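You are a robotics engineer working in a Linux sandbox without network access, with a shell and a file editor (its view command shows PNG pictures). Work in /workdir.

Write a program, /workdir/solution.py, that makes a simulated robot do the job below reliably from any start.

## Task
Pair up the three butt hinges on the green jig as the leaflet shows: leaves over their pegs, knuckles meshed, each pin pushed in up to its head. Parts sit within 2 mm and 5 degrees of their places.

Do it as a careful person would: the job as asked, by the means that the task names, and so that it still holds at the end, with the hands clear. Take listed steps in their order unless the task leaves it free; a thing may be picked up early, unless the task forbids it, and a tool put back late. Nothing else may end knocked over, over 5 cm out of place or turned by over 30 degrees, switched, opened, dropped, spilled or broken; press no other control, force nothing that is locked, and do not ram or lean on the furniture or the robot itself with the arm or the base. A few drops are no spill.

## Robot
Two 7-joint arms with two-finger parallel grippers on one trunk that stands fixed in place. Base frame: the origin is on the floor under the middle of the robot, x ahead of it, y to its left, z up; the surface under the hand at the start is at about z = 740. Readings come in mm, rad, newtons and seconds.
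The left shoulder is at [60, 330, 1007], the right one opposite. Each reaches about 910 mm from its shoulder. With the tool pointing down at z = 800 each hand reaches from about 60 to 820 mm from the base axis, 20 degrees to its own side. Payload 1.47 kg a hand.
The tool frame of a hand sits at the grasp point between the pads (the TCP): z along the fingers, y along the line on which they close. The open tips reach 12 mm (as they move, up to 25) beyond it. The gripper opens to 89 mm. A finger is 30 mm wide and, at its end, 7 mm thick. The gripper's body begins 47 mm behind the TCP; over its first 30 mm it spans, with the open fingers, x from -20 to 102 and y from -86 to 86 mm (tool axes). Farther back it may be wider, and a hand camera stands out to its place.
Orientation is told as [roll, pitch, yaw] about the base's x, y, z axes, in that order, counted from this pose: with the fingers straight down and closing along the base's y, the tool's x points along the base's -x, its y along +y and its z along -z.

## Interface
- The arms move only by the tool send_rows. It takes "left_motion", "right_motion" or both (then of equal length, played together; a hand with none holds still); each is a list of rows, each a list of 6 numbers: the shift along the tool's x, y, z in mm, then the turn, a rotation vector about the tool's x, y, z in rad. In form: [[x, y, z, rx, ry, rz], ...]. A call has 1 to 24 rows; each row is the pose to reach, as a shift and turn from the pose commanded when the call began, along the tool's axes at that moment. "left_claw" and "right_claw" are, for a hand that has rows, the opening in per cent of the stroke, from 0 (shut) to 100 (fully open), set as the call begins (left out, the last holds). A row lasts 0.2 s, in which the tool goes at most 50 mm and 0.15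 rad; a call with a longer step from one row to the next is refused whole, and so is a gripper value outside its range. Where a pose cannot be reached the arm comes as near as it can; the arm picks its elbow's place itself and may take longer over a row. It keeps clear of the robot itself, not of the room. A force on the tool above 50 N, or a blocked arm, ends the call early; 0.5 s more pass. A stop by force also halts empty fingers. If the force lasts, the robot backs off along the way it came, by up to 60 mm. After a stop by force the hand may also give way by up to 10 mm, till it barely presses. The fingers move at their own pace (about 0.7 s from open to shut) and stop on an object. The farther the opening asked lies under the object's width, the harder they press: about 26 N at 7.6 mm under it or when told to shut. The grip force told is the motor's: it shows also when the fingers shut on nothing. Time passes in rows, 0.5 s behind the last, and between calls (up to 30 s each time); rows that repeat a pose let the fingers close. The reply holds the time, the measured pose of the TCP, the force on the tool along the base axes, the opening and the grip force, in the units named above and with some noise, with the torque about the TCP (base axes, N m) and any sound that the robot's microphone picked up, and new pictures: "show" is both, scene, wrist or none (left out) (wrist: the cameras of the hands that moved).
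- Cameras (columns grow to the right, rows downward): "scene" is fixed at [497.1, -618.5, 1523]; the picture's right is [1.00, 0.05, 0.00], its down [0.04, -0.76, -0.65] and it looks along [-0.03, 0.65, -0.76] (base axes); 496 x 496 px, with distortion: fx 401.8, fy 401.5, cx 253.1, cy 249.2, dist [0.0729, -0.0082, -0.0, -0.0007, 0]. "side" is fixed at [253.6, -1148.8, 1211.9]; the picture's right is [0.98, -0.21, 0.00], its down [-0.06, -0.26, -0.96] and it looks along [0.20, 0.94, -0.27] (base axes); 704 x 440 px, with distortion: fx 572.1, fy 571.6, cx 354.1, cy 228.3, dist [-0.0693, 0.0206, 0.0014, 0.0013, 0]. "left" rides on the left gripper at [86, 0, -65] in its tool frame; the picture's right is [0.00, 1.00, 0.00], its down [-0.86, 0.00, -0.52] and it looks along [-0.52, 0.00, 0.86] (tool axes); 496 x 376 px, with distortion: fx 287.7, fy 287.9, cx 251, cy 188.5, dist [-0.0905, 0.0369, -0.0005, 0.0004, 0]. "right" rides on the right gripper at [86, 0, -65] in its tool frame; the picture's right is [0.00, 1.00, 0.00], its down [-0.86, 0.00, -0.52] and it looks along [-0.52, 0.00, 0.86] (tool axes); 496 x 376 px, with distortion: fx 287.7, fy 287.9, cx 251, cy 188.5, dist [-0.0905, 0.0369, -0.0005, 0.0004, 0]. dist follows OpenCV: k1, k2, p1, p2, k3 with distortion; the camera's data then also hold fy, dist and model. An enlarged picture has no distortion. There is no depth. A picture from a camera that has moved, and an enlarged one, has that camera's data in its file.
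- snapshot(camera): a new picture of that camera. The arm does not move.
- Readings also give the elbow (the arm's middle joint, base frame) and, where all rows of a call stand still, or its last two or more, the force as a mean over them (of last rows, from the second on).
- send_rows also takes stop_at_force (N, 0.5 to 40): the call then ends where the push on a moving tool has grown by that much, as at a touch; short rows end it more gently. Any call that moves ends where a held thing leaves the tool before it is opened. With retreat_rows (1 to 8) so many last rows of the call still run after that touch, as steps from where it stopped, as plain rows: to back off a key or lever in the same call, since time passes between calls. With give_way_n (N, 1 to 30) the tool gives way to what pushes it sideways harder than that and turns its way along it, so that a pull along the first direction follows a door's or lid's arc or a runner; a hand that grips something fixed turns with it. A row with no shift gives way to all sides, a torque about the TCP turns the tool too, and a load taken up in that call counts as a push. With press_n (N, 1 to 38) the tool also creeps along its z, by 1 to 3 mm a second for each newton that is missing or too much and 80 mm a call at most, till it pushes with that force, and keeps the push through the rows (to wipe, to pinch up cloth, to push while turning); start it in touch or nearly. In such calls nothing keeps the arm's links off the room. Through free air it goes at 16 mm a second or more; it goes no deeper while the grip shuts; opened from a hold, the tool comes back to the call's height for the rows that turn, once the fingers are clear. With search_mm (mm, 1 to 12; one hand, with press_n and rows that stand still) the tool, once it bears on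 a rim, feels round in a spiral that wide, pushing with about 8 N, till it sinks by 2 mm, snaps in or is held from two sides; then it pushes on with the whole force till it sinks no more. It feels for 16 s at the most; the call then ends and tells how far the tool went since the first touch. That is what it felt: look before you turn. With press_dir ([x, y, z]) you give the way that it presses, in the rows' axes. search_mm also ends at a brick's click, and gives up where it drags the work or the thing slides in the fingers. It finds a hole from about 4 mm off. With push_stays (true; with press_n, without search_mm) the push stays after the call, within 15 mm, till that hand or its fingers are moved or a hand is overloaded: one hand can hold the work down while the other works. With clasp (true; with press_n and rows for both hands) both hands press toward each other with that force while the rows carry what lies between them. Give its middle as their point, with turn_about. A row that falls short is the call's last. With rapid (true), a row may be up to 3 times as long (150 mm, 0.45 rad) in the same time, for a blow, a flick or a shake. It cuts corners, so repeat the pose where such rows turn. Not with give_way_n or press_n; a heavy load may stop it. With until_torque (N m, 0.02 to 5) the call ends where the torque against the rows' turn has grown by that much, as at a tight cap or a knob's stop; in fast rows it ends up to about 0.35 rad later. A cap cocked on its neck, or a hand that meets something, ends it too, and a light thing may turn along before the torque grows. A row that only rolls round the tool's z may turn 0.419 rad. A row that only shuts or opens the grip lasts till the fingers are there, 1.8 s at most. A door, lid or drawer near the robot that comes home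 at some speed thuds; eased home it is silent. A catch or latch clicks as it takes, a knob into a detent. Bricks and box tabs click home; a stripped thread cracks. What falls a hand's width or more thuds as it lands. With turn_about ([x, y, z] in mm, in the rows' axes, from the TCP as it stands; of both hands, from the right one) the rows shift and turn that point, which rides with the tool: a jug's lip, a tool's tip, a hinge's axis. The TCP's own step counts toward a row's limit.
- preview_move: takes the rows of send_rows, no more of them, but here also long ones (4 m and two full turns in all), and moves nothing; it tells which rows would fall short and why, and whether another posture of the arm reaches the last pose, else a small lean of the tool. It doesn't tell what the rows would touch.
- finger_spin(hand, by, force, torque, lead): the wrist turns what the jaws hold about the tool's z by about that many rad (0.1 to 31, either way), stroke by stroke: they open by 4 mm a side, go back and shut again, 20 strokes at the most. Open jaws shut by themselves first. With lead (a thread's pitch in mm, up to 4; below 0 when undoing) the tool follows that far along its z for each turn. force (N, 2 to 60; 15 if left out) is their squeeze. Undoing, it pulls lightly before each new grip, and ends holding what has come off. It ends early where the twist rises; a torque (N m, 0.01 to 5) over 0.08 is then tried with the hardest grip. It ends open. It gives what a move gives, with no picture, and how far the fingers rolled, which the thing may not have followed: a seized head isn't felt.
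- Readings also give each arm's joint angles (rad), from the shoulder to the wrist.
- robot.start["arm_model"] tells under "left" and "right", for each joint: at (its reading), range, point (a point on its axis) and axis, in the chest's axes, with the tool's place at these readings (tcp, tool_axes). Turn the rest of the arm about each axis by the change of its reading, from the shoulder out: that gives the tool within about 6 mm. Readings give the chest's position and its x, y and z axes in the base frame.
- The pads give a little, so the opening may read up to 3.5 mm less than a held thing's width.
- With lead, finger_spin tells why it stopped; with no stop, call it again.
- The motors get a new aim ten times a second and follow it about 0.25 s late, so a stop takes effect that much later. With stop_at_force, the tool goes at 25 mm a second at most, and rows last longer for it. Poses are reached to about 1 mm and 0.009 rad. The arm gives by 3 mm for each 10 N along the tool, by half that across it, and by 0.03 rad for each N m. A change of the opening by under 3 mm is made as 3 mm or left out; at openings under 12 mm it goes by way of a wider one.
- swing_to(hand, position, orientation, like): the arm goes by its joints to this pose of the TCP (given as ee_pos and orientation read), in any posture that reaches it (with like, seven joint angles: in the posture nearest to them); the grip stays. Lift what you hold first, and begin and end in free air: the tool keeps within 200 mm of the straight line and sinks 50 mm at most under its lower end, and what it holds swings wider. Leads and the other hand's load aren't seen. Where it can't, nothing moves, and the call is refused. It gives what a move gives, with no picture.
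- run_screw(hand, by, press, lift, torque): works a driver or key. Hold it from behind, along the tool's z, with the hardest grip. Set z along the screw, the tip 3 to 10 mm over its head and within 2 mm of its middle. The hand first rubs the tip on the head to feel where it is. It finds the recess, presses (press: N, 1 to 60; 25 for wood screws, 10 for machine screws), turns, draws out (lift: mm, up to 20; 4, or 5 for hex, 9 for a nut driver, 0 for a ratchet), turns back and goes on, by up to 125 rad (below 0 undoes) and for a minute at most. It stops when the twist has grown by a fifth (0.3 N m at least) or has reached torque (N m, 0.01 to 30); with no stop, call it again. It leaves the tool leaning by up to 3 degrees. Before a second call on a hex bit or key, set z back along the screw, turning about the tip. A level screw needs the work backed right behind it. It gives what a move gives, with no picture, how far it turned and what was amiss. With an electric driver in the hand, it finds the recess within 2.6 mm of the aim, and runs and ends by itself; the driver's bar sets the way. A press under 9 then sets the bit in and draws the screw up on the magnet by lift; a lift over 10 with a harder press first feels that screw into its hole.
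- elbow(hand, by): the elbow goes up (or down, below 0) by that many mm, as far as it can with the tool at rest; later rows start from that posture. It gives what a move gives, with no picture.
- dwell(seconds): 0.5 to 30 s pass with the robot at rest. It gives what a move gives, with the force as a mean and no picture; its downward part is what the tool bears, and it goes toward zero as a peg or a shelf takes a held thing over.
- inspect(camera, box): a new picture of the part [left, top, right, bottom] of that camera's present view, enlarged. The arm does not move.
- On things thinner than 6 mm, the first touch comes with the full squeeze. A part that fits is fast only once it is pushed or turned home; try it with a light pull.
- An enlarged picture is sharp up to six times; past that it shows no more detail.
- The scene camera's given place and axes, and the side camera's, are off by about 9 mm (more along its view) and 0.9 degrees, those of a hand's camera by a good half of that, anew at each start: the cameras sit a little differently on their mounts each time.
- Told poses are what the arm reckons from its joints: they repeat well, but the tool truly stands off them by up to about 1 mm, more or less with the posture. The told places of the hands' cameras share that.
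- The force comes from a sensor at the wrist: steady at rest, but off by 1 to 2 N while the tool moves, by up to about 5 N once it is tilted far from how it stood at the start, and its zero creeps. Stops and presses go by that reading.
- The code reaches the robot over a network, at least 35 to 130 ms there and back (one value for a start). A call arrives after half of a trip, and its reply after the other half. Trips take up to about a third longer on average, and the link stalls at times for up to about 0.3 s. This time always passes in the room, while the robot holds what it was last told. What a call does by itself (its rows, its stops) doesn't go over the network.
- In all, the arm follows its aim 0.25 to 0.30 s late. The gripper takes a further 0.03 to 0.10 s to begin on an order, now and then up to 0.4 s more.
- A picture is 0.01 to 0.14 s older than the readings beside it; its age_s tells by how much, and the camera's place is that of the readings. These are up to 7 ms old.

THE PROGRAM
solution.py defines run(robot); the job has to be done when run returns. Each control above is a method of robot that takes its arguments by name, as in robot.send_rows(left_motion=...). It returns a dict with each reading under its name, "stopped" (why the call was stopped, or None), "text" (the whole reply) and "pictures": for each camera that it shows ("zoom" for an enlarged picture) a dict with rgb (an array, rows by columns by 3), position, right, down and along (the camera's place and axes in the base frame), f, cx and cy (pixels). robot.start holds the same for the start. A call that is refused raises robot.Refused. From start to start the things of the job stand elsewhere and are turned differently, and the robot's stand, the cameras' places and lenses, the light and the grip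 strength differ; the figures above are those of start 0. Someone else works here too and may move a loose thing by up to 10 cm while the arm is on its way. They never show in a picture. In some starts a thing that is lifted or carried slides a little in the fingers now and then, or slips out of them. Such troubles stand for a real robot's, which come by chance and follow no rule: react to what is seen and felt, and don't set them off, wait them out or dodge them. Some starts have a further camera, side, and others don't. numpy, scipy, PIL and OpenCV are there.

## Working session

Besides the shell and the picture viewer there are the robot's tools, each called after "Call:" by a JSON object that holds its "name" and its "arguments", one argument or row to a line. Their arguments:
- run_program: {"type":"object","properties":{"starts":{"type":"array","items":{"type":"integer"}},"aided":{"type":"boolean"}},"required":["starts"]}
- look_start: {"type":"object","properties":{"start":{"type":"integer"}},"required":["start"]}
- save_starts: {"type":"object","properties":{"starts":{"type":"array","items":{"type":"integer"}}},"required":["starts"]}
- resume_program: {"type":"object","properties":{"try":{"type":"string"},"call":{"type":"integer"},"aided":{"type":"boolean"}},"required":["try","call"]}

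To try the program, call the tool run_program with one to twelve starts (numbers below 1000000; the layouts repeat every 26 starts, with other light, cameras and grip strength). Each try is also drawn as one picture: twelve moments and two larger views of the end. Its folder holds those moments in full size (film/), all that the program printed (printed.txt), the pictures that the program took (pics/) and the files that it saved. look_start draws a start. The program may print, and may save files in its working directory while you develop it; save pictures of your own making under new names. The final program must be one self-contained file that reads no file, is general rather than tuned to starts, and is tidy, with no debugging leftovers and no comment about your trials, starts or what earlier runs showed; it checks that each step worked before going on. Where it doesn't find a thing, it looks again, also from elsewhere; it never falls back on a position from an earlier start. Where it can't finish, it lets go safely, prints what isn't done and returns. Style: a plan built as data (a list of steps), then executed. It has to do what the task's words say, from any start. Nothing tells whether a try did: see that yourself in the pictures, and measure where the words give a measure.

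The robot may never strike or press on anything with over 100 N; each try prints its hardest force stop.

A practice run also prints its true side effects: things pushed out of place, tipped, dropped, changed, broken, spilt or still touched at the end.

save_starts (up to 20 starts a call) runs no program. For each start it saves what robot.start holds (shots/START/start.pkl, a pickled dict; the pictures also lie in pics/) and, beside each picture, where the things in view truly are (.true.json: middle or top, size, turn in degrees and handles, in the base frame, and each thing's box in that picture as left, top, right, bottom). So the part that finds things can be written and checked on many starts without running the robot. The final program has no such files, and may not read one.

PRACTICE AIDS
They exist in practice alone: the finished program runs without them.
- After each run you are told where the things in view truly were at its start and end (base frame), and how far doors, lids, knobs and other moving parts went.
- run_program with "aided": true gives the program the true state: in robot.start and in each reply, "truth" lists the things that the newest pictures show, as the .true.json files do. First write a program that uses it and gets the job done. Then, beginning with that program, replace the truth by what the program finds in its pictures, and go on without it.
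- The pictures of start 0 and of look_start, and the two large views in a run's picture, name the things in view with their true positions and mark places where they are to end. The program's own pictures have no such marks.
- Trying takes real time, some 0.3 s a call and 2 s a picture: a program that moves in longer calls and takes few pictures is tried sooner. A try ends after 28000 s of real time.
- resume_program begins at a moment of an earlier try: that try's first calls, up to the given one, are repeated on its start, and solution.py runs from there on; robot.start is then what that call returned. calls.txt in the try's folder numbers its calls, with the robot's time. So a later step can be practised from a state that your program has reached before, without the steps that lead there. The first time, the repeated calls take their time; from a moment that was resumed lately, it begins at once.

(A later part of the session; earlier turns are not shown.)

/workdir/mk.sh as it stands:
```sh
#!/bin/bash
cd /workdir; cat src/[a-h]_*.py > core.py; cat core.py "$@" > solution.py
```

```bash
cd /workdir; ./mk.sh src/z_dev.py; python -c "import ast;ast.parse(open('solution.py').read())"; cat src/z_dev.py | head -130; cat src/h_plan.py
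```

```text
# ======== development logging
import pickle, traceback, sys, os, time
np.set_printoptions(precision=2,suppress=True,linewidth=200)
LOG=open('dev.txt','w'); N=[0]; CALL=[0]; TRUTH={}; PICS=[]; LAST={}; JOB=[None]; PEND=[]; JOINTS=[]
def log(*a): print(*a,file=LOG,flush=True)
def fmt(v): return '['+' '.join(f'{x:.1f}' for x in v[:3])+'|'+' '.join(f'{1000*x:.0f}' for x in v[3:])+']'
def pfmt(p): return '('+' '.join(f'{x:.0f}' for x in p[:3,3])+f' h{math.degrees(heading(p)):.0f} p{math.degrees(math.asin(p[2,0])):.0f} r{math.degrees(math.atan2(p[2,1],p[2,2])):.0f})'
def caller(skip=('carry','travel','look_at','carry_over','likeness','look_aslant')):
    f=sys._getframe(2)
    while f and (not isinstance(f.f_locals.get('self'),Job) or f.f_code.co_name in skip or f.f_code.co_name.startswith('<')): f=f.f_back
    return f.f_code.co_name if f else '?'
def draw(sightings,scale=2):
    ims={}
    for s in sightings:
        if not s.sought: continue
        im=ims.setdefault(id(s.view),cv2.resize(s.view.image[...,::-1].astype('uint8'),None,fx=scale,fy=scale,interpolation=cv2.INTER_CUBIC))
        keep=s.support,s.shown; r=s.measure(sightings,2); s.support,s.shown=keep
        if not r: continue
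        for q,o in zip(s.view.pixels(apply(s.place(),s.model.points[r[0]])),r[2]):
            x,y=np.round((q+.5)*scale-.5).astype(int); im[y:y+2,x:x+2]=(0,255,0) if abs(o)<.9 else (0,0,255)
    return list(ims.values())
_fit=fit
def fit(sightings,unknowns,*a,**k):
    r=_fit(sightings,unknowns,*a,**k); N[0]+=1; c=caller()
    sup=' '.join(f'{s.support:.2f}/{s.shown:.1f}' for s in sightings if s.sought and s.shown>.02)
    if c=='measure_load' and not a:
        if unknowns[0].spread[0]==3: PEND.append(np.mean([s.support for s in sightings if s.sought]))
        return r
    if c in('recognise','confirm') and np.mean([s.support for s in sightings if s.sought])<0.6: return r
    if c=='locate_jig':
        LAST['tries']=LAST.get('tries',0)+1; LAST['sup']=max(LAST.get('sup',0),sum(s.support*s.shown for s in sightings if s.sought)/(sum(s.shown for s in sightings if s.sought)+.01)); return r
    log(f'   f{N[0]}',c,' '.join(fmt(u.offset) for u in unknowns[:3]),pfmt(unknowns[0].pose) if c in('recognise','confirm') else '','sup',sup)
    cv2.imwrite(f'f{N[0]:03d}.jpg',np.hstack([i[:740] for i in draw(sightings)[-2:]]) if c=='measure_load' else draw(sightings)[-1])
    return r
_move=Arm.move
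def move(self,*p,**k):
    r=_move(self,*p,**k); e=six(inv(p[-1])@self.pose); e[:3]=(self.pose-p[-1])[:3,3]
    if k.get('force') or not r: log(f'   c{CALL[0]}',caller(),self.name[0],self.pose[:3,3].round(1),'err',fmt(e),'F',LAST['r'][self.name+'_force'],'gap',self.gap,(self.stopped or '')[:90], '' if r else 'SHORT')
    if not r and not self.stopped: log('   TEXT',' | '.join(l for l in LAST['r']['text'].split('\n') if not l.startswith(('left_','right_','chest','time')))[:200],LAST['r'][self.name+'_joint angles'])
    return r
Arm.move=move
_dip=Arm.dip
def dip(self,pose,corners):
    r=_dip(self,pose,corners); log(f'   c{CALL[0]} CROSS',self.name[0],f'dip {r:.0f} z {pose[2,3]:.0f}',self.angles[[2,4,5,6]]); return r
Arm.dip=dip
def wrap(cls,name,before=None,after=None):
    f=getattr(cls,name)
    def g(self,*a,**k):
        if before: before(self,*a,**k)
        r=f(self,*a,**k)
        if after: after(r,self,*a,**k)
        return r
    setattr(cls,name,g)
def tname(p): return str(p).replace('pin','button-head pin')
def terr(part,pose):
    t=TRUTH.get(tname(part))
    return '' if t is None or pose is None else f"truth-est {(np.array(t['centre'])-part.middle(pose)).round(1)} yaw {(t['yaw']+(-90 if part.side>0 else 90)-math.degrees(heading(pose))+180)%360-180:.0f} tilt {t['tilt']}"
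wrap(Arm,'set_gap',after=lambda r,s,g: log(f'   c{CALL[0]} gap',s.gap,'F',LAST['r'][s.name+'_force'],s.stopped or ''))
for _n in ('recognise','confirm'): wrap(Job,_n,after=lambda r,s,part,views,*a: log(f'  RECOG c{CALL[0]} {part} q {r[0]:.2f} v{2+2*len(a)}',r[1] is not None and pfmt(r[1]),terr(part,r[1])))
def _ml0(s,h=None): PEND.clear(); LAST['hold']=s.load.pose
def _ml(r,s,h=None):
    d=six(inv(LAST['hold'])@s.load.pose)
    log(f'  HELD c{CALL[0]}',fmt(d),'sups',' '.join(f'{100*x:.0f}' for x in PEND),terr(s.load.part,s.load_pose()),'SLID' if norm(d[:3])>3 or norm(d[4:])>.04 else '')
wrap(Job,'measure_load',_ml0,_ml)
wrap(Job,'seat_offset',None,lambda r,s,v,part,*a: log(f'  SEAT c{CALL[0]} {part}',r is not None and fmt(r),terr(part,s.arm.jig@part.seat)))
def gfmt(T): return f'yaw {math.atan2(T[0,1],-T[1,1]):.2f} lean {math.atan2(T[2,0],-T[2,2]):.2f} roll {-math.asin(T[2,1]):.2f}'
for _n in ('fitting_grip','righting_grip','any_grip'):
    wrap(Bench,_n,after=lambda r,s,arm,part,_n=_n: log('  GRIP',arm.name,_n,r and (f'{gfmt(s.lies[part]@r.pose)} width {r.width:.0f} spare {r.spare} ease {s.ease(arm,s.lies[part]@r.pose):.2f}')))
wrap(Bench,'way_out',after=lambda r,s,arm,part: log('  GRIP way_out',arm.name,r and (pfmt(r[0]),pfmt(r[1]))))
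wrap(Bench,'clear_place',after=lambda r,s,arm,part,grip: log('  PUTDOWN at',pfmt(r),gfmt(r@grip.pose)))
def _step(step):
    def act(job,*a):
        JOB[0]=job; log('==',step.title,'call',CALL[0],'t',LAST.get('r',{}).get('time_s'))
        try: step.action(job,*a)
        except Exception as e:
            log('SETBACK',f'c{CALL[0]}',step.title,':',type(e).__name__,e,'' if isinstance(e,Setback) else traceback.format_exc()); raise
        if step.action is Job.take_stock:
            log('  wall',job.bench.wall,'jig',pfmt(job.arm.jig),'d',job.bench.wall-job.arm.jig[1,3])
            for p,l in job.bench.lies.items():
                if (p.side>0)==(a[0]>0): log('  STOCK',p,p in job.bench.racks,terr(p,l))
    return Step(step.title,act,step.subjects,step.part,step.tries)
PLAN=[_step(s) for s in PLAN]
class Spy:
    def __init__(s,r): s._r=r; s.start=r.start; s.Refused=r.Refused
    def __getattr__(s,n):
        f=getattr(s._r,n)
        def g(**k):
            try: r=f(**k)
            except s.Refused as e:
                log('   REFUSED',n,str(e)[:200]); raise
            CALL[0]+=1
            if 'time_s' in r and 'left_force' in r: LAST['r']=r
            if 'left_joint angles' in r: JOINTS.append((CALL[0],n,caller(()),r['left_joint angles'],r['right_joint angles'],r['left_elbow'],r['right_elbow'],r['left_ee_pos'],r['right_ee_pos'],r.get('stopped')))
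            job=JOB[0]; held=tname(job.load.part) if job and job.load else None
            for t in r.get('truth') or []:
                key=t['name']+('L' if t['name']=='parts board' and t['centre'][1]>0 else ''); o=TRUTH.get(key); TRUTH[key]=t
                if o and key!=held and any(w in key for w in ('leaf','pin','board')) and (norm(np.subtract(o['centre'],t['centre']))>3.5 or abs((o['yaw']-t['yaw']+180)%360-180)>3):
                    log('   TRUTH c%d'%CALL[0],key,o['centre'],o['yaw'],'->',t['centre'],t['yaw'],'tilt',t['tilt'])
            if held in TRUTH and caller(())!='release' and 'left_force' in r and r.get('truth') and any(t['name']==held for t in r['truth']):
                a=job.arm; P=frame(r[a.name+'_ee_pos']); P[:3,:3]=Rotation.from_euler('xyz',r[a.name+'_orientation']).as_matrix()@TOOL_AT_ZERO
                t=TRUTH[held]; c=apply(inv(P),t['centre']); o=LAST.get('inhand')
                if o and o[0] is job.load and norm(c-o[1])>2.6: log('   SLIDE c%d'%CALL[0],caller(()),held,(P[:3,:3]@(c-o[1])).round(1),'tilt',o[2],'->',t['tilt'],'at',t['centre'],'gap',r[a.name+'_finger_gap'])
                LAST['inhand']=job.load,c,t['tilt']
            if r.get('stopped') and 'force' not in r['stopped'] and 'push' not in r['stopped']: log('   STOP c%d'%CALL[0],n,r['stopped'][:150])
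            snd=[l for l in r.get('text','').split('\n') if 'sound' in l.lower() or 'heard' in l.lower()]
            if snd: log('   SOUND',snd)
            if n in('snapshot','inspect'):
                a=job and job.arms[1 if k['camera']=='left' else -1]
                PICS.append(dict(call=CALL[0],who=caller(),pic=r['pictures'].get('zoom') or r['pictures'][k['camera']],truth=r.get('truth'),side=a.side,gap=a.gap,mount=a.mount,wood=a.wood,jig=a.jig,pose=a.pose,
                    seated=[PARTS.index(p) for p in job.bench.seated],lies={PARTS.index(p):l for p,l in job.bench.lies.items()},load=job.load and (PARTS.index(job.load.part),job.load.pose)))
            return r
        return g
_run=run
def run(robot):
    t0=time.process_time()
    try: _run(Spy(robot))
    except Exception: log(traceback.format_exc()); print('EXC',traceback.format_exc()[-300:])
    log('END calls',CALL[0],'t',LAST['r']['time_s'],'cpu',round(time.process_time()-t0))
    job=JOB[0]
    if TRUTH: log('FINAL',' '.join(f"{norm(np.array(TRUTH[tname(p)]['centre'])-p.middle(job.arm.jig@p.seat)):.1f}" for p in PARTS if tname(p) in TRUTH))
    pickle.dump((JOINTS,robot.start['arm_model'],robot.start['chest position'],job.bench.wall),open('joints.pkl','wb'))
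    pickle.dump(PICS,open('pics.pkl','wb'))
def _lj(r,s,view,guess,*a,**k):
    d=(r-guess)[:3,3]
    log(f'   JIG c{CALL[0]}',d.round(1),f"sup {LAST['sup']:.2f} tries {LAST['tries']}",'FAR' if LAST['tries']>1 else '')
wrap(Job,'locate_jig',lambda *a,**k: LAST.update(tries=0,sup=0),_lj)

# ---------------------------------------------------------------- the plan

@dataclass(frozen=True)
class Step:
    title: str
    action: callable
    subjects: tuple = ()
    part: Part = None       # the step counts as done only while this part stays in place
    tries: int = 3


def hinge_steps(hinge):
    pin = Part(hinge, 0)
    return ([Step(f"lay the {leaf} over its pegs", Job.lay_leaf, (leaf,), leaf, 8) for leaf in hinge.leaves]
            + [Step(f"push the {pin} in up to its head", Job.insert_pin, (pin,), pin, 8)])


PLAN = ([Step("find the jig", Job.find_jig),
         Step("calibrate the right camera", Job.calibrate, (-1,)),
         Step("look over the parts on the right", Job.take_stock, (-1,)),
         Step("calibrate the left camera", Job.calibrate, (1,)),
         Step("look over the parts on the left", Job.take_stock, (1,))]
        + [step for hinge in HINGES for step in hinge_steps(hinge)]
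        + [Step(f"inspect the {hinge.finish} hinge", Job.inspect, (hinge,)) for hinge in HINGES[:-1]])


def run(robot):
    job, done, tries = Job(robot), set(), Counter()

    def open_steps():
        return [step for step in PLAN if not (step.part in job.bench.seated if step.part else step in done)]

    while (steps := open_steps()) and tries[steps[0]] < steps[0].tries:
        step = steps[0]
        tries[step] += 1
        try:
            step.action(job, *step.subjects)
            done.add(step)
        except Exception as setback:        # whatever went wrong, the step is tried anew or the hands let go
            print(f"Could not {step.title}: {setback}.")
    job.let_go()
    print("Not done: " + "; ".join(step.title for step in steps) if steps else "All three hinges are paired up.")
```

Call:
{"name": "run_program", "arguments": {
  "starts": [62,106,107,108,109,110,111,112,113,114,115,116],
  "aided": true
}}

```text
start 62: the program ran to its end; ended at 617 s after 388 calls; force stops 0; side effects: none; picture: runs/053_start62/film.png
truly, at the start (base frame, mm): steel three-knuckle leaf middle [481.0, 74.0, 768.0], turned 109.0 degrees; steel two-knuckle leaf middle [485.0, -192.0, 768.0], turned -100.0 degrees; steel button-head pin middle [662.0, -246.0, 765.0], turned -85.0 degrees; brass three-knuckle leaf middle [435.0, 211.0, 768.0], turned 109.0 degrees; brass two-knuckle leaf middle [472.0, -263.0, 768.0], turned -100.0 degrees; brass button-head pin middle [660.0, -297.0, 765.0], turned -85.0 degrees; black three-knuckle leaf middle [458.0, 142.0, 768.0], turned 109.0 degrees; black two-knuckle leaf middle [499.0, -121.0, 768.0], turned -100.0 degrees; black button-head pin middle [658.0, -347.0, 765.0], turned -85.0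 degrees; parts board middle [458.0, 142.0, 751.0], turned -71.0 degrees; parts board middle [485.0, -192.0, 751.0], turned -100.0 degrees
truly, at the end (base frame, mm): steel three-knuckle leaf middle [664.0, 104.0, 780.0], turned 90.0 degrees; steel two-knuckle leaf middle [664.0, 72.0, 780.0], turned -90.0 degrees; steel button-head pin middle [657.0, 88.0, 780.0], turned -90.0 degrees; brass three-knuckle leaf middle [658.0, 5.0, 780.0], turned 90.0 degrees; brass two-knuckle leaf middle [658.0, -24.0, 780.0], turned -90.0 degrees; brass button-head pin middle [651.0, -10.0, 780.0], turned -90.0 degrees; black three-knuckle leaf middle [652.0, -95.0, 780.0], turned 90.0 degrees; black two-knuckle leaf middle [652.0, -121.0, 780.0], turned -90.0 degrees; black button-head pin middle [645.0, -108.0, 780.0], turned -90.0 degrees; parts board middle [485.0, -192.0, 751.0], turned -100.0 degrees; parts board middle [458.0, 142.0, 751.0], turned -71.0 degrees; grooved roller middle [529.0, -550.0, 748.0], turned -90.0 degrees; pin cradle middle [658.0, -296.0, 752.0], turned -85.0 degrees; grooved roller middle [514.0, -625.0, 748.0], turned -90.0 degrees; grooved roller middle [599.0, -595.0, 748.0], turned -90.0 degrees
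Could not push the steel pin in up to its head: it slipped out of the fingers.
Could not push the steel pin in up to its head: it slipped out of the fingers.
All three hinges are paired up.

start 106: the program ran to its end; ended at 549 s after 333 calls; force stops 0; side effects: none; picture: runs/053_start106/film.png
truly, at the start (base frame, mm): steel three-knuckle leaf middle [535.0, 74.0, 768.0], turned 111.0 degrees; steel two-knuckle leaf middle [490.0, -315.0, 768.0], turned -124.0 degrees; steel button-head pin middle [692.0, -271.0, 765.0], turned -81.0 degrees; brass three-knuckle leaf middle [485.0, 208.0, 768.0], turned 111.0 degrees; brass two-knuckle leaf middle [450.0, -374.0, 768.0], turned -124.0 degrees; brass button-head pin middle [694.0, -321.0, 765.0], turned -81.0 degrees; black three-knuckle leaf middle [510.0, 141.0, 768.0], turned 111.0 degrees; black two-knuckle leaf middle [531.0, -255.0, 768.0], turned -124.0 degrees; black button-head pin middle [696.0, -372.0, 765.0], turned -81.0 degrees; parts board middle [490.0, -315.0, 751.0], turned -124.0 degrees; grooved roller middle [529.0, -550.0, 748.0], turned -90.0 degrees; parts board middle [510.0, 141.0, 751.0], turned -69.0 degrees; grooved roller middle [514.0, -625.0, 748.0], turned -90.0 degrees; pin cradle middle [692.0, -321.0, 752.0], turned -81.0 degrees; grooved roller middle [599.0, -595.0, 748.0], turned -90.0 degrees; grooved roller middle [519.0, -700.0, 748.0], turned -90.0 degrees
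truly, at the end (base frame, mm): steel three-knuckle leaf middle [664.0, 104.0, 780.0], turned 90.0 degrees; steel two-knuckle leaf middle [664.0, 72.0, 780.0], turned -90.0 degrees; steel button-head pin middle [658.0, 88.0, 780.0], turned -90.0 degrees; brass three-knuckle leaf middle [658.0, 5.0, 780.0], turned 91.0 degrees; brass two-knuckle leaf middle [658.0, -24.0, 780.0], turned -90.0 degrees; brass button-head pin middle [652.0, -10.0, 780.0], turned -90.0 degrees; black three-knuckle leaf middle [652.0, -95.0, 780.0], turned 91.0 degrees; black two-knuckle leaf middle [652.0, -121.0, 780.0], turned -90.0 degrees; black button-head pin middle [646.0, -108.0, 780.0], turned -90.0 degrees; parts board middle [490.0, -315.0, 751.0], turned -124.0 degrees; parts board middle [510.0, 141.0, 751.0], turned -69.0 degrees; grooved roller middle [529.0, -550.0, 748.0], turned -90.0 degrees; pin cradle middle [692.0, -321.0, 752.0], turned -81.0 degrees; grooved roller middle [514.0, -625.0, 748.0], turned -90.0 degrees; grooved roller middle [599.0, -595.0, 748.0], turned -90.0 degrees
All three hinges are paired up.

start 107: the program ran to its end; ended at 594 s after 368 calls; force stops 0; side effects: none; picture: runs/053_start107/film.png
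truly, at the start (base frame, mm): steel three-knuckle leaf middle [472.0, 322.0, 768.0], turned 53.0 degrees; steel two-knuckle leaf middle [422.0, -161.0, 768.0], turned -107.0 degrees; steel button-head pin middle [701.0, -157.0, 765.0], turned -84.0 degrees; brass three-knuckle leaf middle [559.0, 437.0, 768.0], turned 53.0 degrees; brass two-knuckle leaf middle [402.0, -230.0, 768.0], turned -107.0 degrees; brass button-head pin middle [701.0, -208.0, 765.0], turned -84.0 degrees; black three-knuckle leaf middle [515.0, 380.0, 768.0], turned 53.0 degrees; black two-knuckle leaf middle [443.0, -92.0, 768.0], turned -107.0 degrees; black button-head pin middle [700.0, -258.0, 765.0], turned -84.0 degrees; parts board middle [422.0, -161.0, 751.0], turned -107.0 degrees; parts board middle [515.0, 380.0, 751.0], turned -127.0 degrees; pin cradle middle [699.0, -207.0, 752.0], turned -84.0 degrees; grooved roller middle [529.0, -450.0, 748.0], turned -90.0 degrees
truly, at the end (base frame, mm): steel three-knuckle leaf middle [664.0, 204.0, 780.0], turned 90.0 degrees; steel two-knuckle leaf middle [664.0, 172.0, 780.0], turned -90.0 degrees; steel button-head pin middle [657.0, 188.0, 780.0], turned -90.0 degrees; brass three-knuckle leaf middle [658.0, 104.0, 780.0], turned 90.0 degrees; brass two-knuckle leaf middle [658.0, 75.0, 780.0], turned -90.0 degrees; brass button-head pin middle [652.0, 90.0, 780.0], turned -90.0 degrees; black three-knuckle leaf middle [652.0, 5.0, 780.0], turned 90.0 degrees; black two-knuckle leaf middle [652.0, -21.0, 780.0], turned -90.0 degrees; black button-head pin middle [645.0, -8.0, 780.0], turned -90.0 degrees; parts board middle [422.0, -161.0, 751.0], turned -107.0 degrees; parts board middle [515.0, 380.0, 751.0], turned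 -127.0 degrees; grooved roller middle [529.0, -450.0, 748.0], turned -90.0 degrees; grooved roller middle [514.0, -525.0, 748.0], turned -90.0 degrees; pin cradle middle [699.0, -208.0, 752.0], turned -84.0 degrees; grooved roller middle [599.0, -495.0, 748.0], turned -90.0 degrees
Could not push the steel pin in up to its head: it is not clearly seen in the fingers.
All three hinges are paired up.

start 108: the program ran to its end; ended at 527 s after 333 calls; force stops 0; side effects: none; picture: runs/053_start108/film.png
truly, at the start (base frame, mm): steel three-knuckle leaf middle [518.0, 31.0, 768.0], turned 100.0 degrees; steel two-knuckle leaf middle [453.0, -242.0, 768.0], turned -96.0 degrees; steel button-head pin middle [672.0, -284.0, 765.0], turned -64.0 degrees; brass three-knuckle leaf middle [493.0, 173.0, 768.0], turned 100.0 degrees; brass two-knuckle leaf middle [446.0, -313.0, 768.0], turned -96.0 degrees; brass button-head pin middle [688.0, -331.0, 765.0], turned -64.0 degrees; black three-knuckle leaf middle [505.0, 102.0, 768.0], turned 100.0 degrees; black two-knuckle leaf middle [460.0, -170.0, 768.0], turned -96.0 degrees; black button-head pin middle [705.0, -379.0, 765.0], turned -64.0 degrees; parts board middle [453.0, -242.0, 751.0], turned -96.0 degrees; pin cradle middle [686.0, -332.0, 752.0], turned -64.0 degrees; parts board middle [505.0, 102.0, 751.0], turned -80.0 degrees; grooved roller middle [579.0, -600.0, 748.0], turned -90.0 degrees; grooved roller middle [649.0, -645.0, 748.0], turned -90.0 degrees; grooved roller middle [564.0, -675.0, 748.0], turned -90.0 degrees
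truly, at the end (base frame, mm): steel three-knuckle leaf middle [714.0, 54.0, 780.0], turned 90.0 degrees; steel two-knuckle leaf middle [714.0, 22.0, 780.0], turned -90.0 degrees; steel button-head pin middle [708.0, 38.0, 780.0], turned -90.0 degrees; brass three-knuckle leaf middle [708.0, -45.0, 780.0], turned 90.0 degrees; brass two-knuckle leaf middle [708.0, -74.0, 780.0], turned -90.0 degrees; brass button-head pin middle [702.0, -60.0, 780.0], turned -90.0 degrees; black three-knuckle leaf middle [702.0, -145.0, 780.0], turned 90.0 degrees; black two-knuckle leaf middle [702.0, -171.0, 780.0], turned -91.0 degrees; black button-head pin middle [695.0, -158.0, 780.0], turned -90.0 degrees; parts board middle [453.0, -242.0, 751.0], turned -96.0 degrees; parts board middle [505.0, 102.0, 751.0], turned -80.0 degrees; grooved roller middle [579.0, -600.0, 748.0], turned -90.0 degrees; pin cradle middle [686.0, -332.0, 752.0], turned -64.0 degrees; grooved roller middle [564.0, -675.0, 748.0], turned -90.0 degrees
All three hinges are paired up.

start 109: the program ran to its end; ended at 728 s after 439 calls; force stops 0; side effects: none; picture: runs/053_start109/film.png
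truly, at the start (base frame, mm): steel three-knuckle leaf middle [700.0, 321.0, 768.0], turned 70.0 degrees; steel two-knuckle leaf middle [600.0, -262.0, 768.0], turned -66.0 degrees; steel button-head pin middle [754.0, -176.0, 765.0], turned -90.0 degrees; brass three-knuckle leaf middle [749.0, 457.0, 768.0], turned 70.0 degrees; brass two-knuckle leaf middle [630.0, -328.0, 768.0], turned -66.0 degrees; brass button-head pin middle [749.0, -226.0, 765.0], turned -90.0 degrees; black three-knuckle leaf middle [724.0, 389.0, 768.0], turned 70.0 degrees; black two-knuckle leaf middle [571.0, -197.0, 768.0], turned -66.0 degrees; black button-head pin middle [743.0, -276.0, 765.0], turned -90.0 degrees; grooved roller middle [614.0, -575.0, 748.0], turned -90.0 degrees; grooved roller middle [619.0, -650.0, 748.0], turned -90.0 degrees; brass wire guide middle [609.0, -735.0, 756.0], turned -90.0 degrees; grooved roller middle [629.0, -500.0, 748.0], turned -90.0 degrees; brass wire guide middle [609.0, -830.0, 756.0], turned -90.0 degrees
truly, at the end (base frame, mm): steel three-knuckle leaf middle [764.0, 154.0, 780.0], turned 90.0 degrees; steel two-knuckle leaf middle [764.0, 122.0, 780.0], turned -90.0 degrees; steel button-head pin middle [758.0, 138.0, 780.0], turned -90.0 degrees; brass three-knuckle leaf middle [758.0, 55.0, 780.0], turned 90.0 degrees; brass two-knuckle leaf middle [758.0, 26.0, 780.0], turned -90.0 degrees; brass button-head pin middle [751.0, 40.0, 780.0], turned -90.0 degrees; black three-knuckle leaf middle [752.0, -45.0, 780.0], turned 91.0 degrees; black two-knuckle leaf middle [752.0, -71.0, 780.0], turned -90.0 degrees; black button-head pin middle [746.0, -58.0, 780.0], turned -90.0 degrees; parts board middle [600.0, -262.0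, 751.0], turned -66.0 degrees; grooved roller middle [629.0, -500.0, 748.0], turned -90.0 degrees
Could not push the brass pin in up to its head: it slipped out of the fingers.
Could not push the brass pin in up to its head: it slipped out of the fingers.
Could not lay the black three-knuckle leaf over its pegs: it slipped out of the fingers.
Could not lay the black two-knuckle leaf over its pegs: it slipped out of the fingers.
All three hinges are paired up.

start 110: the program ran to its end; ended at 702 s after 456 calls; force stops 0; side effects: none; picture: runs/053_start110/film.png
truly, at the start (base frame, mm): steel three-knuckle leaf middle [699.0, 252.0, 768.0], turned 93.0 degrees; steel two-knuckle leaf middle [505.0, -233.0, 768.0], turned -81.0 degrees; steel button-head pin middle [675.0, -241.0, 765.0], turned -80.0 degrees; brass three-knuckle leaf middle [691.0, 396.0, 768.0], turned 93.0 degrees; brass two-knuckle leaf middle [516.0, -305.0, 768.0], turned -81.0 degrees; brass button-head pin middle [678.0, -292.0, 765.0], turned -80.0 degrees; black three-knuckle leaf middle [695.0, 324.0, 768.0], turned 93.0 degrees; black two-knuckle leaf middle [495.0, -162.0, 768.0], turned -81.0 degrees; black button-head pin middle [682.0, -342.0, 765.0], turned -80.0 degrees; parts board middle [505.0, -233.0, 751.0], turned -81.0 degrees; pin cradle middle [676.0, -292.0, 752.0], turned -80.0 degrees; parts board middle [695.0, 324.0, 751.0], turned -87.0 degrees
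truly, at the end (base frame, mm): steel three-knuckle leaf middle [714.0, 104.0, 780.0], turned 90.0 degrees; steel two-knuckle leaf middle [714.0, 72.0, 780.0], turned -90.0 degrees; steel button-head pin middle [707.0, 88.0, 780.0], turned -90.0 degrees; brass three-knuckle leaf middle [708.0, 5.0, 780.0], turned 90.0 degrees; brass two-knuckle leaf middle [708.0, -24.0, 780.0], turned -90.0 degrees; brass button-head pin middle [701.0, -10.0, 780.0], turned -90.0 degrees; black three-knuckle leaf middle [702.0, -95.0, 780.0], turned 90.0 degrees; black two-knuckle leaf middle [702.0, -121.0, 780.0], turned -90.0 degrees; black button-head pin middle [696.0, -108.0, 780.0], turned -90.0 degrees; parts board middle [505.0, -233.0, 751.0], turned -81.0 degrees; grooved roller middle [579.0, -550.0, 748.0], turned -90.0 degrees; pin cradle middle [676.0, -292.0, 752.0], turned -80.0 degrees; parts board middle [695.0, 324.0, 751.0], turned -87.0 degrees; grooved roller middle [564.0, -625.0, 748.0], turned -90.0 degrees
Could not lay the steel three-knuckle leaf over its pegs: it slipped out of the fingers.
Could not push the steel pin in up to its head: it slipped out of the fingers.
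Could not push the brass pin in up to its head: it slipped out of the fingers.
All three hinges are paired up.

start 111: the program ran to its end; ended at 534 s after 336 calls; force stops 0; side effects: none; picture: runs/053_start111/film.png
truly, at the start (base frame, mm): steel three-knuckle leaf middle [580.0, 228.0, 768.0], turned 124.0 degrees; steel two-knuckle leaf middle [586.0, -152.0, 768.0], turned -95.0 degrees; steel button-head pin middle [737.0, -145.0, 765.0], turned -80.0 degrees; brass three-knuckle leaf middle [499.0, 347.0, 768.0], turned 124.0 degrees; brass two-knuckle leaf middle [580.0, -224.0, 768.0], turned -95.0 degrees; brass button-head pin middle [739.0, -195.0, 765.0], turned -80.0 degrees; black three-knuckle leaf middle [540.0, 288.0, 768.0], turned 124.0 degrees; black two-knuckle leaf middle [592.0, -80.0, 768.0], turned -95.0 degrees; black button-head pin middle [742.0, -245.0, 765.0], turned -80.0 degrees; parts board middle [586.0, -152.0, 751.0], turned -95.0 degrees; parts board middle [540.0, 288.0, 751.0], turned -56.0 degrees; grooved roller middle [579.0, -450.0, 748.0], turned -90.0 degrees; pin cradle middle [737.0, -195.0, 752.0], turned -80.0 degrees
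truly, at the end (base frame, mm): steel three-knuckle leaf middle [714.0, 204.0, 780.0], turned 90.0 degrees; steel two-knuckle leaf middle [714.0, 172.0, 780.0], turned -90.0 degrees; steel button-head pin middle [707.0, 188.0, 780.0], turned -90.0 degrees; brass three-knuckle leaf middle [708.0, 105.0, 780.0], turned 90.0 degrees; brass two-knuckle leaf middle [708.0, 75.0, 780.0], turned -90.0 degrees; brass button-head pin middle [701.0, 90.0, 780.0], turned -90.0 degrees; black three-knuckle leaf middle [702.0, 5.0, 780.0], turned 90.0 degrees; black two-knuckle leaf middle [702.0, -21.0, 780.0], turned -90.0 degrees; black button-head pin middle [695.0, -8.0, 780.0], turned -90.0 degrees; parts board middle [540.0, 288.0, 751.0], turned -56.0 degrees; parts board middle [586.0, -152.0, 751.0], turned -95.0 degrees; grooved roller middle [579.0, -450.0, 748.0], turned -90.0 degrees; grooved roller middle [564.0, -525.0, 748.0], turned -90.0 degrees
All three hinges are paired up.

start 112: the program ran to its end; ended at 556 s after 339 calls; force stops 0; side effects: none; picture: runs/053_start112/film.png
truly, at the start (base frame, mm): steel three-knuckle leaf middle [697.0, 195.0, 768.0], turned 90.0 degrees; steel two-knuckle leaf middle [577.0, -351.0, 768.0], turned -75.0 degrees; steel button-head pin middle [734.0, -266.0, 765.0], turned -83.0 degrees; brass three-knuckle leaf middle [696.0, 339.0, 768.0], turned 90.0 degrees; brass two-knuckle leaf middle [596.0, -421.0, 768.0], turned -75.0 degrees; brass button-head pin middle [734.0, -317.0, 765.0], turned -83.0 degrees; black three-knuckle leaf middle [696.0, 267.0, 768.0], turned 90.0 degrees; black two-knuckle leaf middle [558.0, -282.0, 768.0], turned -75.0 degrees; black button-head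 pin middle [735.0, -367.0, 765.0], turned -83.0 degrees; parts board middle [696.0, 267.0, 751.0], turned -90.0 degrees; parts board middle [577.0, -351.0, 751.0], turned -75.0 degrees
truly, at the end (base frame, mm): steel three-knuckle leaf middle [714.0, 54.0, 780.0], turned 90.0 degrees; steel two-knuckle leaf middle [714.0, 22.0, 780.0], turned -90.0 degrees; steel button-head pin middle [708.0, 38.0, 780.0], turned -90.0 degrees; brass three-knuckle leaf middle [708.0, -45.0, 780.0], turned 90.0 degrees; brass two-knuckle leaf middle [708.0, -74.0, 780.0], turned -90.0 degrees; brass button-head pin middle [701.0, -60.0, 780.0], turned -90.0 degrees; black three-knuckle leaf middle [702.0, -145.0, 780.0], turned 90.0 degrees; black two-knuckle leaf middle [702.0, -171.0, 780.0], turned -91.0 degrees; black button-head pin middle [695.0, -158.0, 780.0], turned -90.0 degrees; parts board middle [577.0, -351.0, 751.0], turned -75.0 degrees; grooved roller middle [579.0, -600.0, 748.0], turned -90.0 degrees; parts board middle [696.0, 267.0, 751.0], turned -90.0 degrees; grooved roller middle [564.0, -675.0, 748.0], turned -90.0 degrees
All three hinges are paired up.

start 113: the program ran to its end; ended at 581 s after 360 calls; force stops 0; side effects: none; picture: runs/053_start113/film.png
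truly, at the start (base frame, mm): steel three-knuckle leaf middle [607.0, 228.0, 768.0], turned 113.0 degrees; steel two-knuckle leaf middle [573.0, -202.0, 768.0], turned -122.0 degrees; steel button-head pin middle [744.0, -193.0, 765.0], turned -84.0 degrees; brass three-knuckle leaf middle [550.0, 360.0, 768.0], turned 113.0 degrees; brass two-knuckle leaf middle [535.0, -262.0, 768.0], turned -122.0 degrees; brass button-head pin middle [743.0, -243.0, 765.0], turned -84.0 degrees; black three-knuckle leaf middle [578.0, 294.0, 768.0], turned 113.0 degrees; black two-knuckle leaf middle [612.0, -141.0, 768.0], turned -122.0 degrees; black button-head pin middle [742.0, -293.0, 765.0], turned -84.0 degrees; parts board middle [578.0, 294.0, 751.0], turned -67.0 degrees; grooved roller middle [564.0, -575.0, 748.0], turned -90.0 degrees; grooved roller middle [569.0, -650.0, 748.0], turned -90.0 degrees; brass wire guide middle [559.0, -735.0, 756.0], turned -90.0 degrees; grooved roller middle [579.0, -500.0, 748.0], turned -90.0 degrees; brass wire guide middle [559.0, -830.0, 756.0], turned -90.0 degrees; grooved roller middle [654.0, -625.0, 748.0], turned -90.0 degrees
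truly, at the end (base frame, mm): steel three-knuckle leaf middle [714.0, 154.0, 780.0], turned 90.0 degrees; steel two-knuckle leaf middle [714.0, 122.0, 780.0], turned -90.0 degrees; steel button-head pin middle [708.0, 138.0, 780.0], turned -90.0 degrees; brass three-knuckle leaf middle [708.0, 54.0, 780.0], turned 90.0 degrees; brass two-knuckle leaf middle [708.0, 25.0, 780.0], turned -90.0 degrees; brass button-head pin middle [702.0, 40.0, 780.0], turned -90.0 degrees; black three-knuckle leaf middle [702.0, -45.0, 780.0], turned 91.0 degrees; black two-knuckle leaf middle [702.0, -71.0, 780.0], turned -90.0 degrees; black button-head pin middle [696.0, -58.0, 780.0], turned -90.0 degrees; parts board middle [578.0, 294.0, 751.0], turned -67.0 degrees; parts board middle [573.0, -202.0, 751.0], turned -122.0 degrees; grooved roller middle [579.0, -500.0, 748.0], turned -90.0 degrees; grooved roller middle [564.0, -575.0, 748.0], turned -90.0 degrees
Could not lay the black three-knuckle leaf over its pegs: it slipped out of the fingers.
All three hinges are paired up.

start 114: the program ran to its end; ended at 582 s after 354 calls; force stops 0; side effects: none; picture: runs/053_start114/film.png
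truly, at the start (base frame, mm): steel three-knuckle leaf middle [481.0, 74.0, 768.0], turned 109.0 degrees; steel two-knuckle leaf middle [485.0, -192.0, 768.0], turned -100.0 degrees; steel button-head pin middle [662.0, -246.0, 765.0], turned -85.0 degrees; brass three-knuckle leaf middle [435.0, 211.0, 768.0], turned 109.0 degrees; brass two-knuckle leaf middle [472.0, -263.0, 768.0], turned -100.0 degrees; brass button-head pin middle [660.0, -297.0, 765.0], turned -85.0 degrees; black three-knuckle leaf middle [458.0, 142.0, 768.0], turned 109.0 degrees; black two-knuckle leaf middle [499.0, -121.0, 768.0], turned -100.0 degrees; black button-head pin middle [658.0, -347.0, 765.0], turned -85.0 degrees; parts board middle [485.0, -192.0, 751.0], turned -100.0 degrees; parts board middle [458.0, 142.0, 751.0], turned -71.0 degrees; pin cradle middle [658.0, -296.0, 752.0], turned -85.0 degrees; grooved roller middle [529.0, -550.0, 748.0], turned -90.0 degrees; grooved roller middle [514.0, -625.0, 748.0], turned -90.0 degrees; grooved roller middle [599.0, -595.0, 748.0], turned -90.0 degrees
truly, at the end (base frame, mm): steel three-knuckle leaf middle [664.0, 104.0, 780.0], turned 90.0 degrees; steel two-knuckle leaf middle [664.0, 72.0, 780.0], turned -90.0 degrees; steel button-head pin middle [658.0, 88.0, 780.0], turned -90.0 degrees; brass three-knuckle leaf middle [658.0, 4.0, 780.0], turned 90.0 degrees; brass two-knuckle leaf middle [658.0, -24.0, 780.0], turned -90.0 degrees; brass button-head pin middle [652.0, -10.0, 780.0], turned -89.0 degrees; black three-knuckle leaf middle [652.0, -95.0, 780.0], turned 90.0 degrees; black two-knuckle leaf middle [652.0, -121.0, 780.0], turned -90.0 degrees; black button-head pin middle [645.0, -108.0, 780.0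], turned -90.0 degrees; parts board middle [485.0, -192.0, 751.0], turned -100.0 degrees; parts board middle [458.0, 142.0, 751.0], turned -71.0 degrees; grooved roller middle [529.0, -550.0, 748.0], turned -90.0 degrees; pin cradle middle [658.0, -296.0, 752.0], turned -85.0 degrees; grooved roller middle [514.0, -625.0, 748.0], turned -90.0 degrees; grooved roller middle [599.0, -595.0, 748.0], turned -90.0 degrees
Could not lay the black three-knuckle leaf over its pegs: it slipped out of the fingers.
All three hinges are paired up.

start 115: the program ran to its end; ended at 544 s after 336 calls; force stops 0; side effects: none; picture: runs/053_start115/film.png
truly, at the start (base frame, mm): steel three-knuckle leaf middle [407.0, 110.0, 768.0], turned 67.0 degrees; steel two-knuckle leaf middle [415.0, -235.0, 768.0], turned -108.0 degrees; steel button-head pin middle [630.0, -226.0, 765.0], turned -97.0 degrees; brass three-knuckle leaf middle [464.0, 242.0, 768.0], turned 67.0 degrees; brass two-knuckle leaf middle [393.0, -303.0, 768.0], turned -108.0 degrees; brass button-head pin middle [617.0, -275.0, 765.0], turned -97.0 degrees; black three-knuckle leaf middle [435.0, 176.0, 768.0], turned 67.0 degrees; black two-knuckle leaf middle [437.0, -166.0, 768.0], turned -108.0 degrees; black button-head pin middle [605.0, -324.0, 765.0], turned -97.0 degrees; parts board middle [435.0, 176.0, 751.0], turned -113.0 degrees; parts board middle [415.0, -235.0, 751.0], turned -108.0 degrees; pin cradle middle [615.0, -275.0, 752.0], turned -97.0 degrees
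truly, at the end (base frame, mm): steel three-knuckle leaf middle [664.0, 104.0, 780.0], turned 90.0 degrees; steel two-knuckle leaf middle [664.0, 72.0, 780.0], turned -90.0 degrees; steel button-head pin middle [658.0, 88.0, 780.0], turned -90.0 degrees; brass three-knuckle leaf middle [658.0, 5.0, 780.0], turned 90.0 degrees; brass two-knuckle leaf middle [658.0, -25.0, 780.0], turned -90.0 degrees; brass button-head pin middle [651.0, -10.0, 780.0], turned -90.0 degrees; black three-knuckle leaf middle [652.0, -95.0, 780.0], turned 90.0 degrees; black two-knuckle leaf middle [652.0, -121.0, 780.0], turned -90.0 degrees; black button-head pin middle [645.0, -108.0, 780.0], turned -90.0 degrees; parts board middle [415.0, -235.0, 751.0], turned -108.0 degrees; parts board middle [435.0, 176.0, 751.0], turned -113.0 degrees; pin cradle middle [615.0, -275.0, 752.0], turned -97.0 degrees; grooved roller middle [529.0, -550.0, 748.0], turned -90.0 degrees; grooved roller middle [514.0, -625.0, 748.0], turned -90.0 degrees; grooved roller middle [599.0, -595.0, 748.0], turned -90.0 degrees
All three hinges are paired up.

start 116: the program ran to its end; ended at 543 s after 333 calls; force stops 0; side effects: none; picture: runs/053_start116/film.png
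truly, at the start (base frame, mm): steel three-knuckle leaf middle [582.0, 285.0, 768.0], turned 107.0 degrees; steel two-knuckle leaf middle [506.0, -105.0, 768.0], turned -92.0 degrees; steel button-head pin middle [636.0, -131.0, 765.0], turned -65.0 degrees; brass three-knuckle leaf middle [540.0, 423.0, 768.0], turned 107.0 degrees; brass two-knuckle leaf middle [504.0, -177.0, 768.0], turned -92.0 degrees; brass button-head pin middle [652.0, -179.0, 765.0], turned -65.0 degrees; black three-knuckle leaf middle [561.0, 354.0, 768.0], turned 107.0 degrees; black two-knuckle leaf middle [508.0, -33.0, 768.0], turned -92.0 degrees; black button-head pin middle [668.0, -227.0, 765.0], turned -65.0 degrees; parts board middle [561.0, 354.0, 751.0], turned -73.0 degrees; parts board middle [506.0, -105.0, 751.0], turned -92.0 degrees; pin cradle middle [650.0, -179.0, 752.0], turned -65.0 degrees; grooved roller middle [529.0, -450.0, 748.0], turned -90.0 degrees
truly, at the end (base frame, mm): steel three-knuckle leaf middle [664.0, 204.0, 780.0], turned 90.0 degrees; steel two-knuckle leaf middle [664.0, 172.0, 780.0], turned -90.0 degrees; steel button-head pin middle [658.0, 188.0, 780.0], turned -90.0 degrees; brass three-knuckle leaf middle [658.0, 104.0, 780.0], turned 90.0 degrees; brass two-knuckle leaf middle [658.0, 75.0, 780.0], turned -90.0 degrees; brass button-head pin middle [651.0, 90.0, 780.0], turned -90.0 degrees; black three-knuckle leaf middle [652.0, 5.0, 780.0], turned 91.0 degrees; black two-knuckle leaf middle [652.0, -21.0, 780.0], turned -90.0 degrees; black button-head pin middle [646.0, -8.0, 780.0], turned -90.0 degrees; parts board middle [561.0, 354.0, 751.0], turned -73.0 degrees; parts board middle [506.0, -105.0, 751.0], turned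 -92.0 degrees; grooved roller middle [529.0, -450.0, 748.0], turned -90.0 degrees; pin cradle middle [650.0, -179.0, 752.0], turned -65.0 degrees; grooved roller middle [514.0, -525.0, 748.0], turned -90.0 degrees; grooved roller middle [599.0, -495.0, 748.0], turned -90.0 degrees
All three hinges are paired up.
```

```bash
cd /workdir; for d in runs/053_*; do echo "$d: $(grep -c FAR $d/dev.txt) FAR; $(grep FINAL $d/dev.txt); $(grep ^END $d/dev.txt)"; done; grep -h FAR runs/053_*/dev.txt | head -40; grep -n -B25 -A12 "SETBACK" runs/053_start107/dev.txt | cut -c1-200
```

```text
runs/053_start106: 1 FAR; FINAL 0.3 0.3 0.9 0.3 0.4 0.8 0.4 0.5 0.9; END calls 333 t 548.7 cpu 78
runs/053_start107: 3 FAR; FINAL 0.6 0.5 0.5 0.8 0.8 1.1 0.3 0.4 0.3; END calls 368 t 594.1 cpu 94
runs/053_start108: 1 FAR; FINAL 0.9 0.9 0.4 1.1 1.1 0.3 0.9 0.9 0.9; END calls 333 t 526.9 cpu 78
runs/053_start109: 1 FAR; FINAL 1.1 1.0 1.2 1.3 1.3 0.8 0.8 0.9 1.4; END calls 439 t 727.6 cpu 101
runs/053_start110: 1 FAR; FINAL 1.0 0.9 0.9 0.7 0.6 0.6 0.4 0.3 1.0; END calls 456 t 701.8 cpu 97
runs/053_start111: 0 FAR; FINAL 1.9 1.9 1.9 1.8 2.1 1.9 1.9 1.9 1.9; END calls 336 t 534.2 cpu 71
runs/053_start112: 0 FAR; FINAL 2.6 2.6 2.0 2.9 2.9 2.5 2.4 2.4 2.4; END calls 339 t 556.1 cpu 73
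runs/053_start113: 0 FAR; FINAL 0.8 0.7 1.4 1.2 1.2 1.2 0.7 0.7 1.0; END calls 360 t 580.9 cpu 81
runs/053_start114: 0 FAR; FINAL 0.7 0.7 1.5 1.1 0.6 1.4 0.8 0.8 0.8; END calls 354 t 581.8 cpu 80
runs/053_start115: 1 FAR; FINAL 0.6 0.5 0.9 0.9 0.5 0.6 0.6 0.6 0.6; END calls 336 t 544.0 cpu 93
runs/053_start116: 0 FAR; FINAL 0.6 0.6 0.6 0.4 0.3 0.4 0.3 0.3 1.0; END calls 333 t 542.9 cpu 71
runs/053_start62: 3 FAR; FINAL 1.3 1.4 1.4 1.6 1.7 1.6 1.9 2.0 1.9; END calls 388 t 616.9 cpu 82
   JIG c204 [ 0.1  0.  -0.3] sup 0.68 tries 25 FAR
   JIG c88 [ 0.3  0.4 -0.4] sup 0.63 tries 25 FAR
   JIG c236 [-0.   0.3 -0.2] sup 0.68 tries 25 FAR
   JIG c238 [-0.1  0.1 -0. ] sup 0.67 tries 25 FAR
   JIG c206 [-0.  -0.1  0.1] sup 0.67 tries 25 FAR
   JIG c260 [0.  0.1 0.1] sup 0.67 tries 25 FAR
   JIG c137 [ 0.3  0.1 -0.2] sup 0.68 tries 25 FAR
   JIG c250 [ 0.  -0.   0.3] sup 0.65 tries 25 FAR
   JIG c158 [-4.9  3.3 -2.9] sup 0.77 tries 6 FAR
   JIG c255 [-5.   3.3 -3.8] sup 0.76 tries 6 FAR
   JIG c351 [-4.6  3.7 -4.1] sup 0.72 tries 6 FAR
49-   c77 CROSS r dip 0 z 826 [ 0.36 -1.06  0.15  1.75]
50-   JIG c79 [0.1 0.  0.2] sup 0.87 tries 1 
51-   f29 measure_load [-0.0 -0.0 0.1|-1 1 0] [-0.1 0.1 -0.2|-11 4 -2]  sup 0.84/0.3 0.92/0.4 0.86/1.0
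52-  HELD c79 [-0.1 0.1 -0.2|-11 4 -2] sups 86 57 57 truth-est [ 0.6 -0.4  0.1] yaw -0 tilt 0 
53-   JIG c81 [ 0.1 -0.1  0.2] sup 0.93 tries 1 
54-   f34 measure_load [-0.0 0.0 0.0|-0 0 -0] [-0.0 0.0 -0.1|-9 8 1]  sup 0.92/0.3 0.95/0.5 0.84/1.0
55-  HELD c81 [-0.0 0.0 -0.1|-9 8 1] sups 83 57 54 truth-est [ 0.9 -0.  -0.2] yaw -0 tilt 0 
56-   c82 lower_leaf r [650.4 168.3 801.5] err [0.2 -0.3 0.0|5 -1 -1] F [-0.1, -0.4, -1.1] gap 44.4  
57-   c83 gap 55.7 F [-0.2, -0.5, -0.2] 
58-   JIG c88 [ 0.3  0.4 -0.4] sup 0.63 tries 25 FAR
59-   f60 seat_offset [-0.2 -0.0 -0.2|13 1 8]  sup 0.78/1.0
60-  SEAT c88 steel three-knuckle leaf [-0.2 -0.0 -0.2|13 1 8] truth-est [ 0.  -0.3  0.4] yaw -0 tilt 0
61-   JIG c88 [ 0.  -0.2 -0.2] sup 0.76 tries 1 
62-   f62 seat_offset [-0.1 0.4 -0.3|-14 0 -1]  sup 0.88/0.8
63-  SEAT c88 steel two-knuckle leaf [-0.1 0.4 -0.3|-14 0 -1] truth-est [ 0.2 -0.3  0.4] yaw -0 tilt 0
64-== push the steel pin in up to its head call 88 t 150.1
65-   f63 recognise [0.5 -0.6 -0.1|0 -1 21] (658 -162 765 h6 p0 r-0) sup 0.68/1.0 0.86/1.0
66-  RECOG c95 steel pin q 0.81 v2 (658 -162 765 h6 p0 r0) truth-est [ 0.2 -0.1  0. ] yaw -0 tilt 11
67-  GRIP right fitting_grip yaw 0.11 lean 0.75 roll -0.00 width 13 spare 10 ease 1.00
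68-   f65 grasp [0.3 0.3 -0.3|0 1 -3]  sup 0.64/1.0
69-   c100 grasp r [ 641.6 -162.9  784.3] err [0.1 0.1 0.1|-3 -0 2] F [-0.2, 0.0, 0.1] gap 22.8  
70-   c101 gap 12.9 F [-0.6, -0.1, -0.1] 
71-   c103 CROSS r dip 0 z 828 [ 0.51 -1.98  0.26  1.89]
72-   JIG c106 [-0.   0.6 -0.8] sup 0.89 tries 1 
73-   JIG c107 [-0.2  0.4  0.2] sup 0.70 tries 1 
74:SETBACK c108 push the steel pin in up to its head : Setback it is not clearly seen in the fingers 
75-== push the steel pin in up to its head call 108 t 180.6
76-  PUTDOWN at (457 30 750 h0 p3 r-0) yaw -0.00 lean 0.80 roll -0.00
77-   c109 CROSS r dip 0 z 828 [ 0.38 -1.33  0.87  1.93]
78-   c112 set_down r [439.8  30.  769.3] err [0.5 -0.2 1.9|-2 -5 -1] F [-0.1, -0.1, 0.4] gap 12.9 stopped in row 13 (right hand): the force on the tool changed by as much as was asked; the SHORT
79-   c113 gap 23.7 F [-0.3, -0.1, 0.3] 
80-   f72 recognise [1.0 0.0 -0.6|0 0 -5] (457 30 746 h-0 p-2 r-0) sup 0.51/1.0 0.87/1.0
81-   f74 recognise [0.2 -0.1 -6.8|0 -3 -3] (457 30 746 h-0 p-2 r-0) sup 0.55/1.0 0.85/1.0
82-   f76 recognise [-1.1 -0.4 -11.3|-0 23 -1] (459 29 751 h-0 p-3 r-0) sup 0.58/1.0 0.79/1.0
83-  RECOG c121 steel pin q 0.73 v2 (457 30 746 h-0 p-2 r-0) truth-est [ 0.8 -0.6  0.6] yaw -1 tilt 11
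84-   f78 confirm [0.1 -0.2 1.1|-0 1 1] (457 30 747 h-0 p-2 r0) sup 0.68/1.0 0.76/1.0 0.89/1.0 0.57/1.0
85-   f79 confirm [0.0 -0.0 -0.0|0 -0 -0] (457 30 747 h-0 p-2 r-0) sup 0.69/1.0 0.75/1.0 0.90/1.0 0.57/1.0
86-   f80 confirm [0.0 0.0 0.0|0 0 0] (457 30 747 h-0 p-2 r0) sup 0.69/1.0 0.75/1.0 0.89/1.0 0.57/1.0
```

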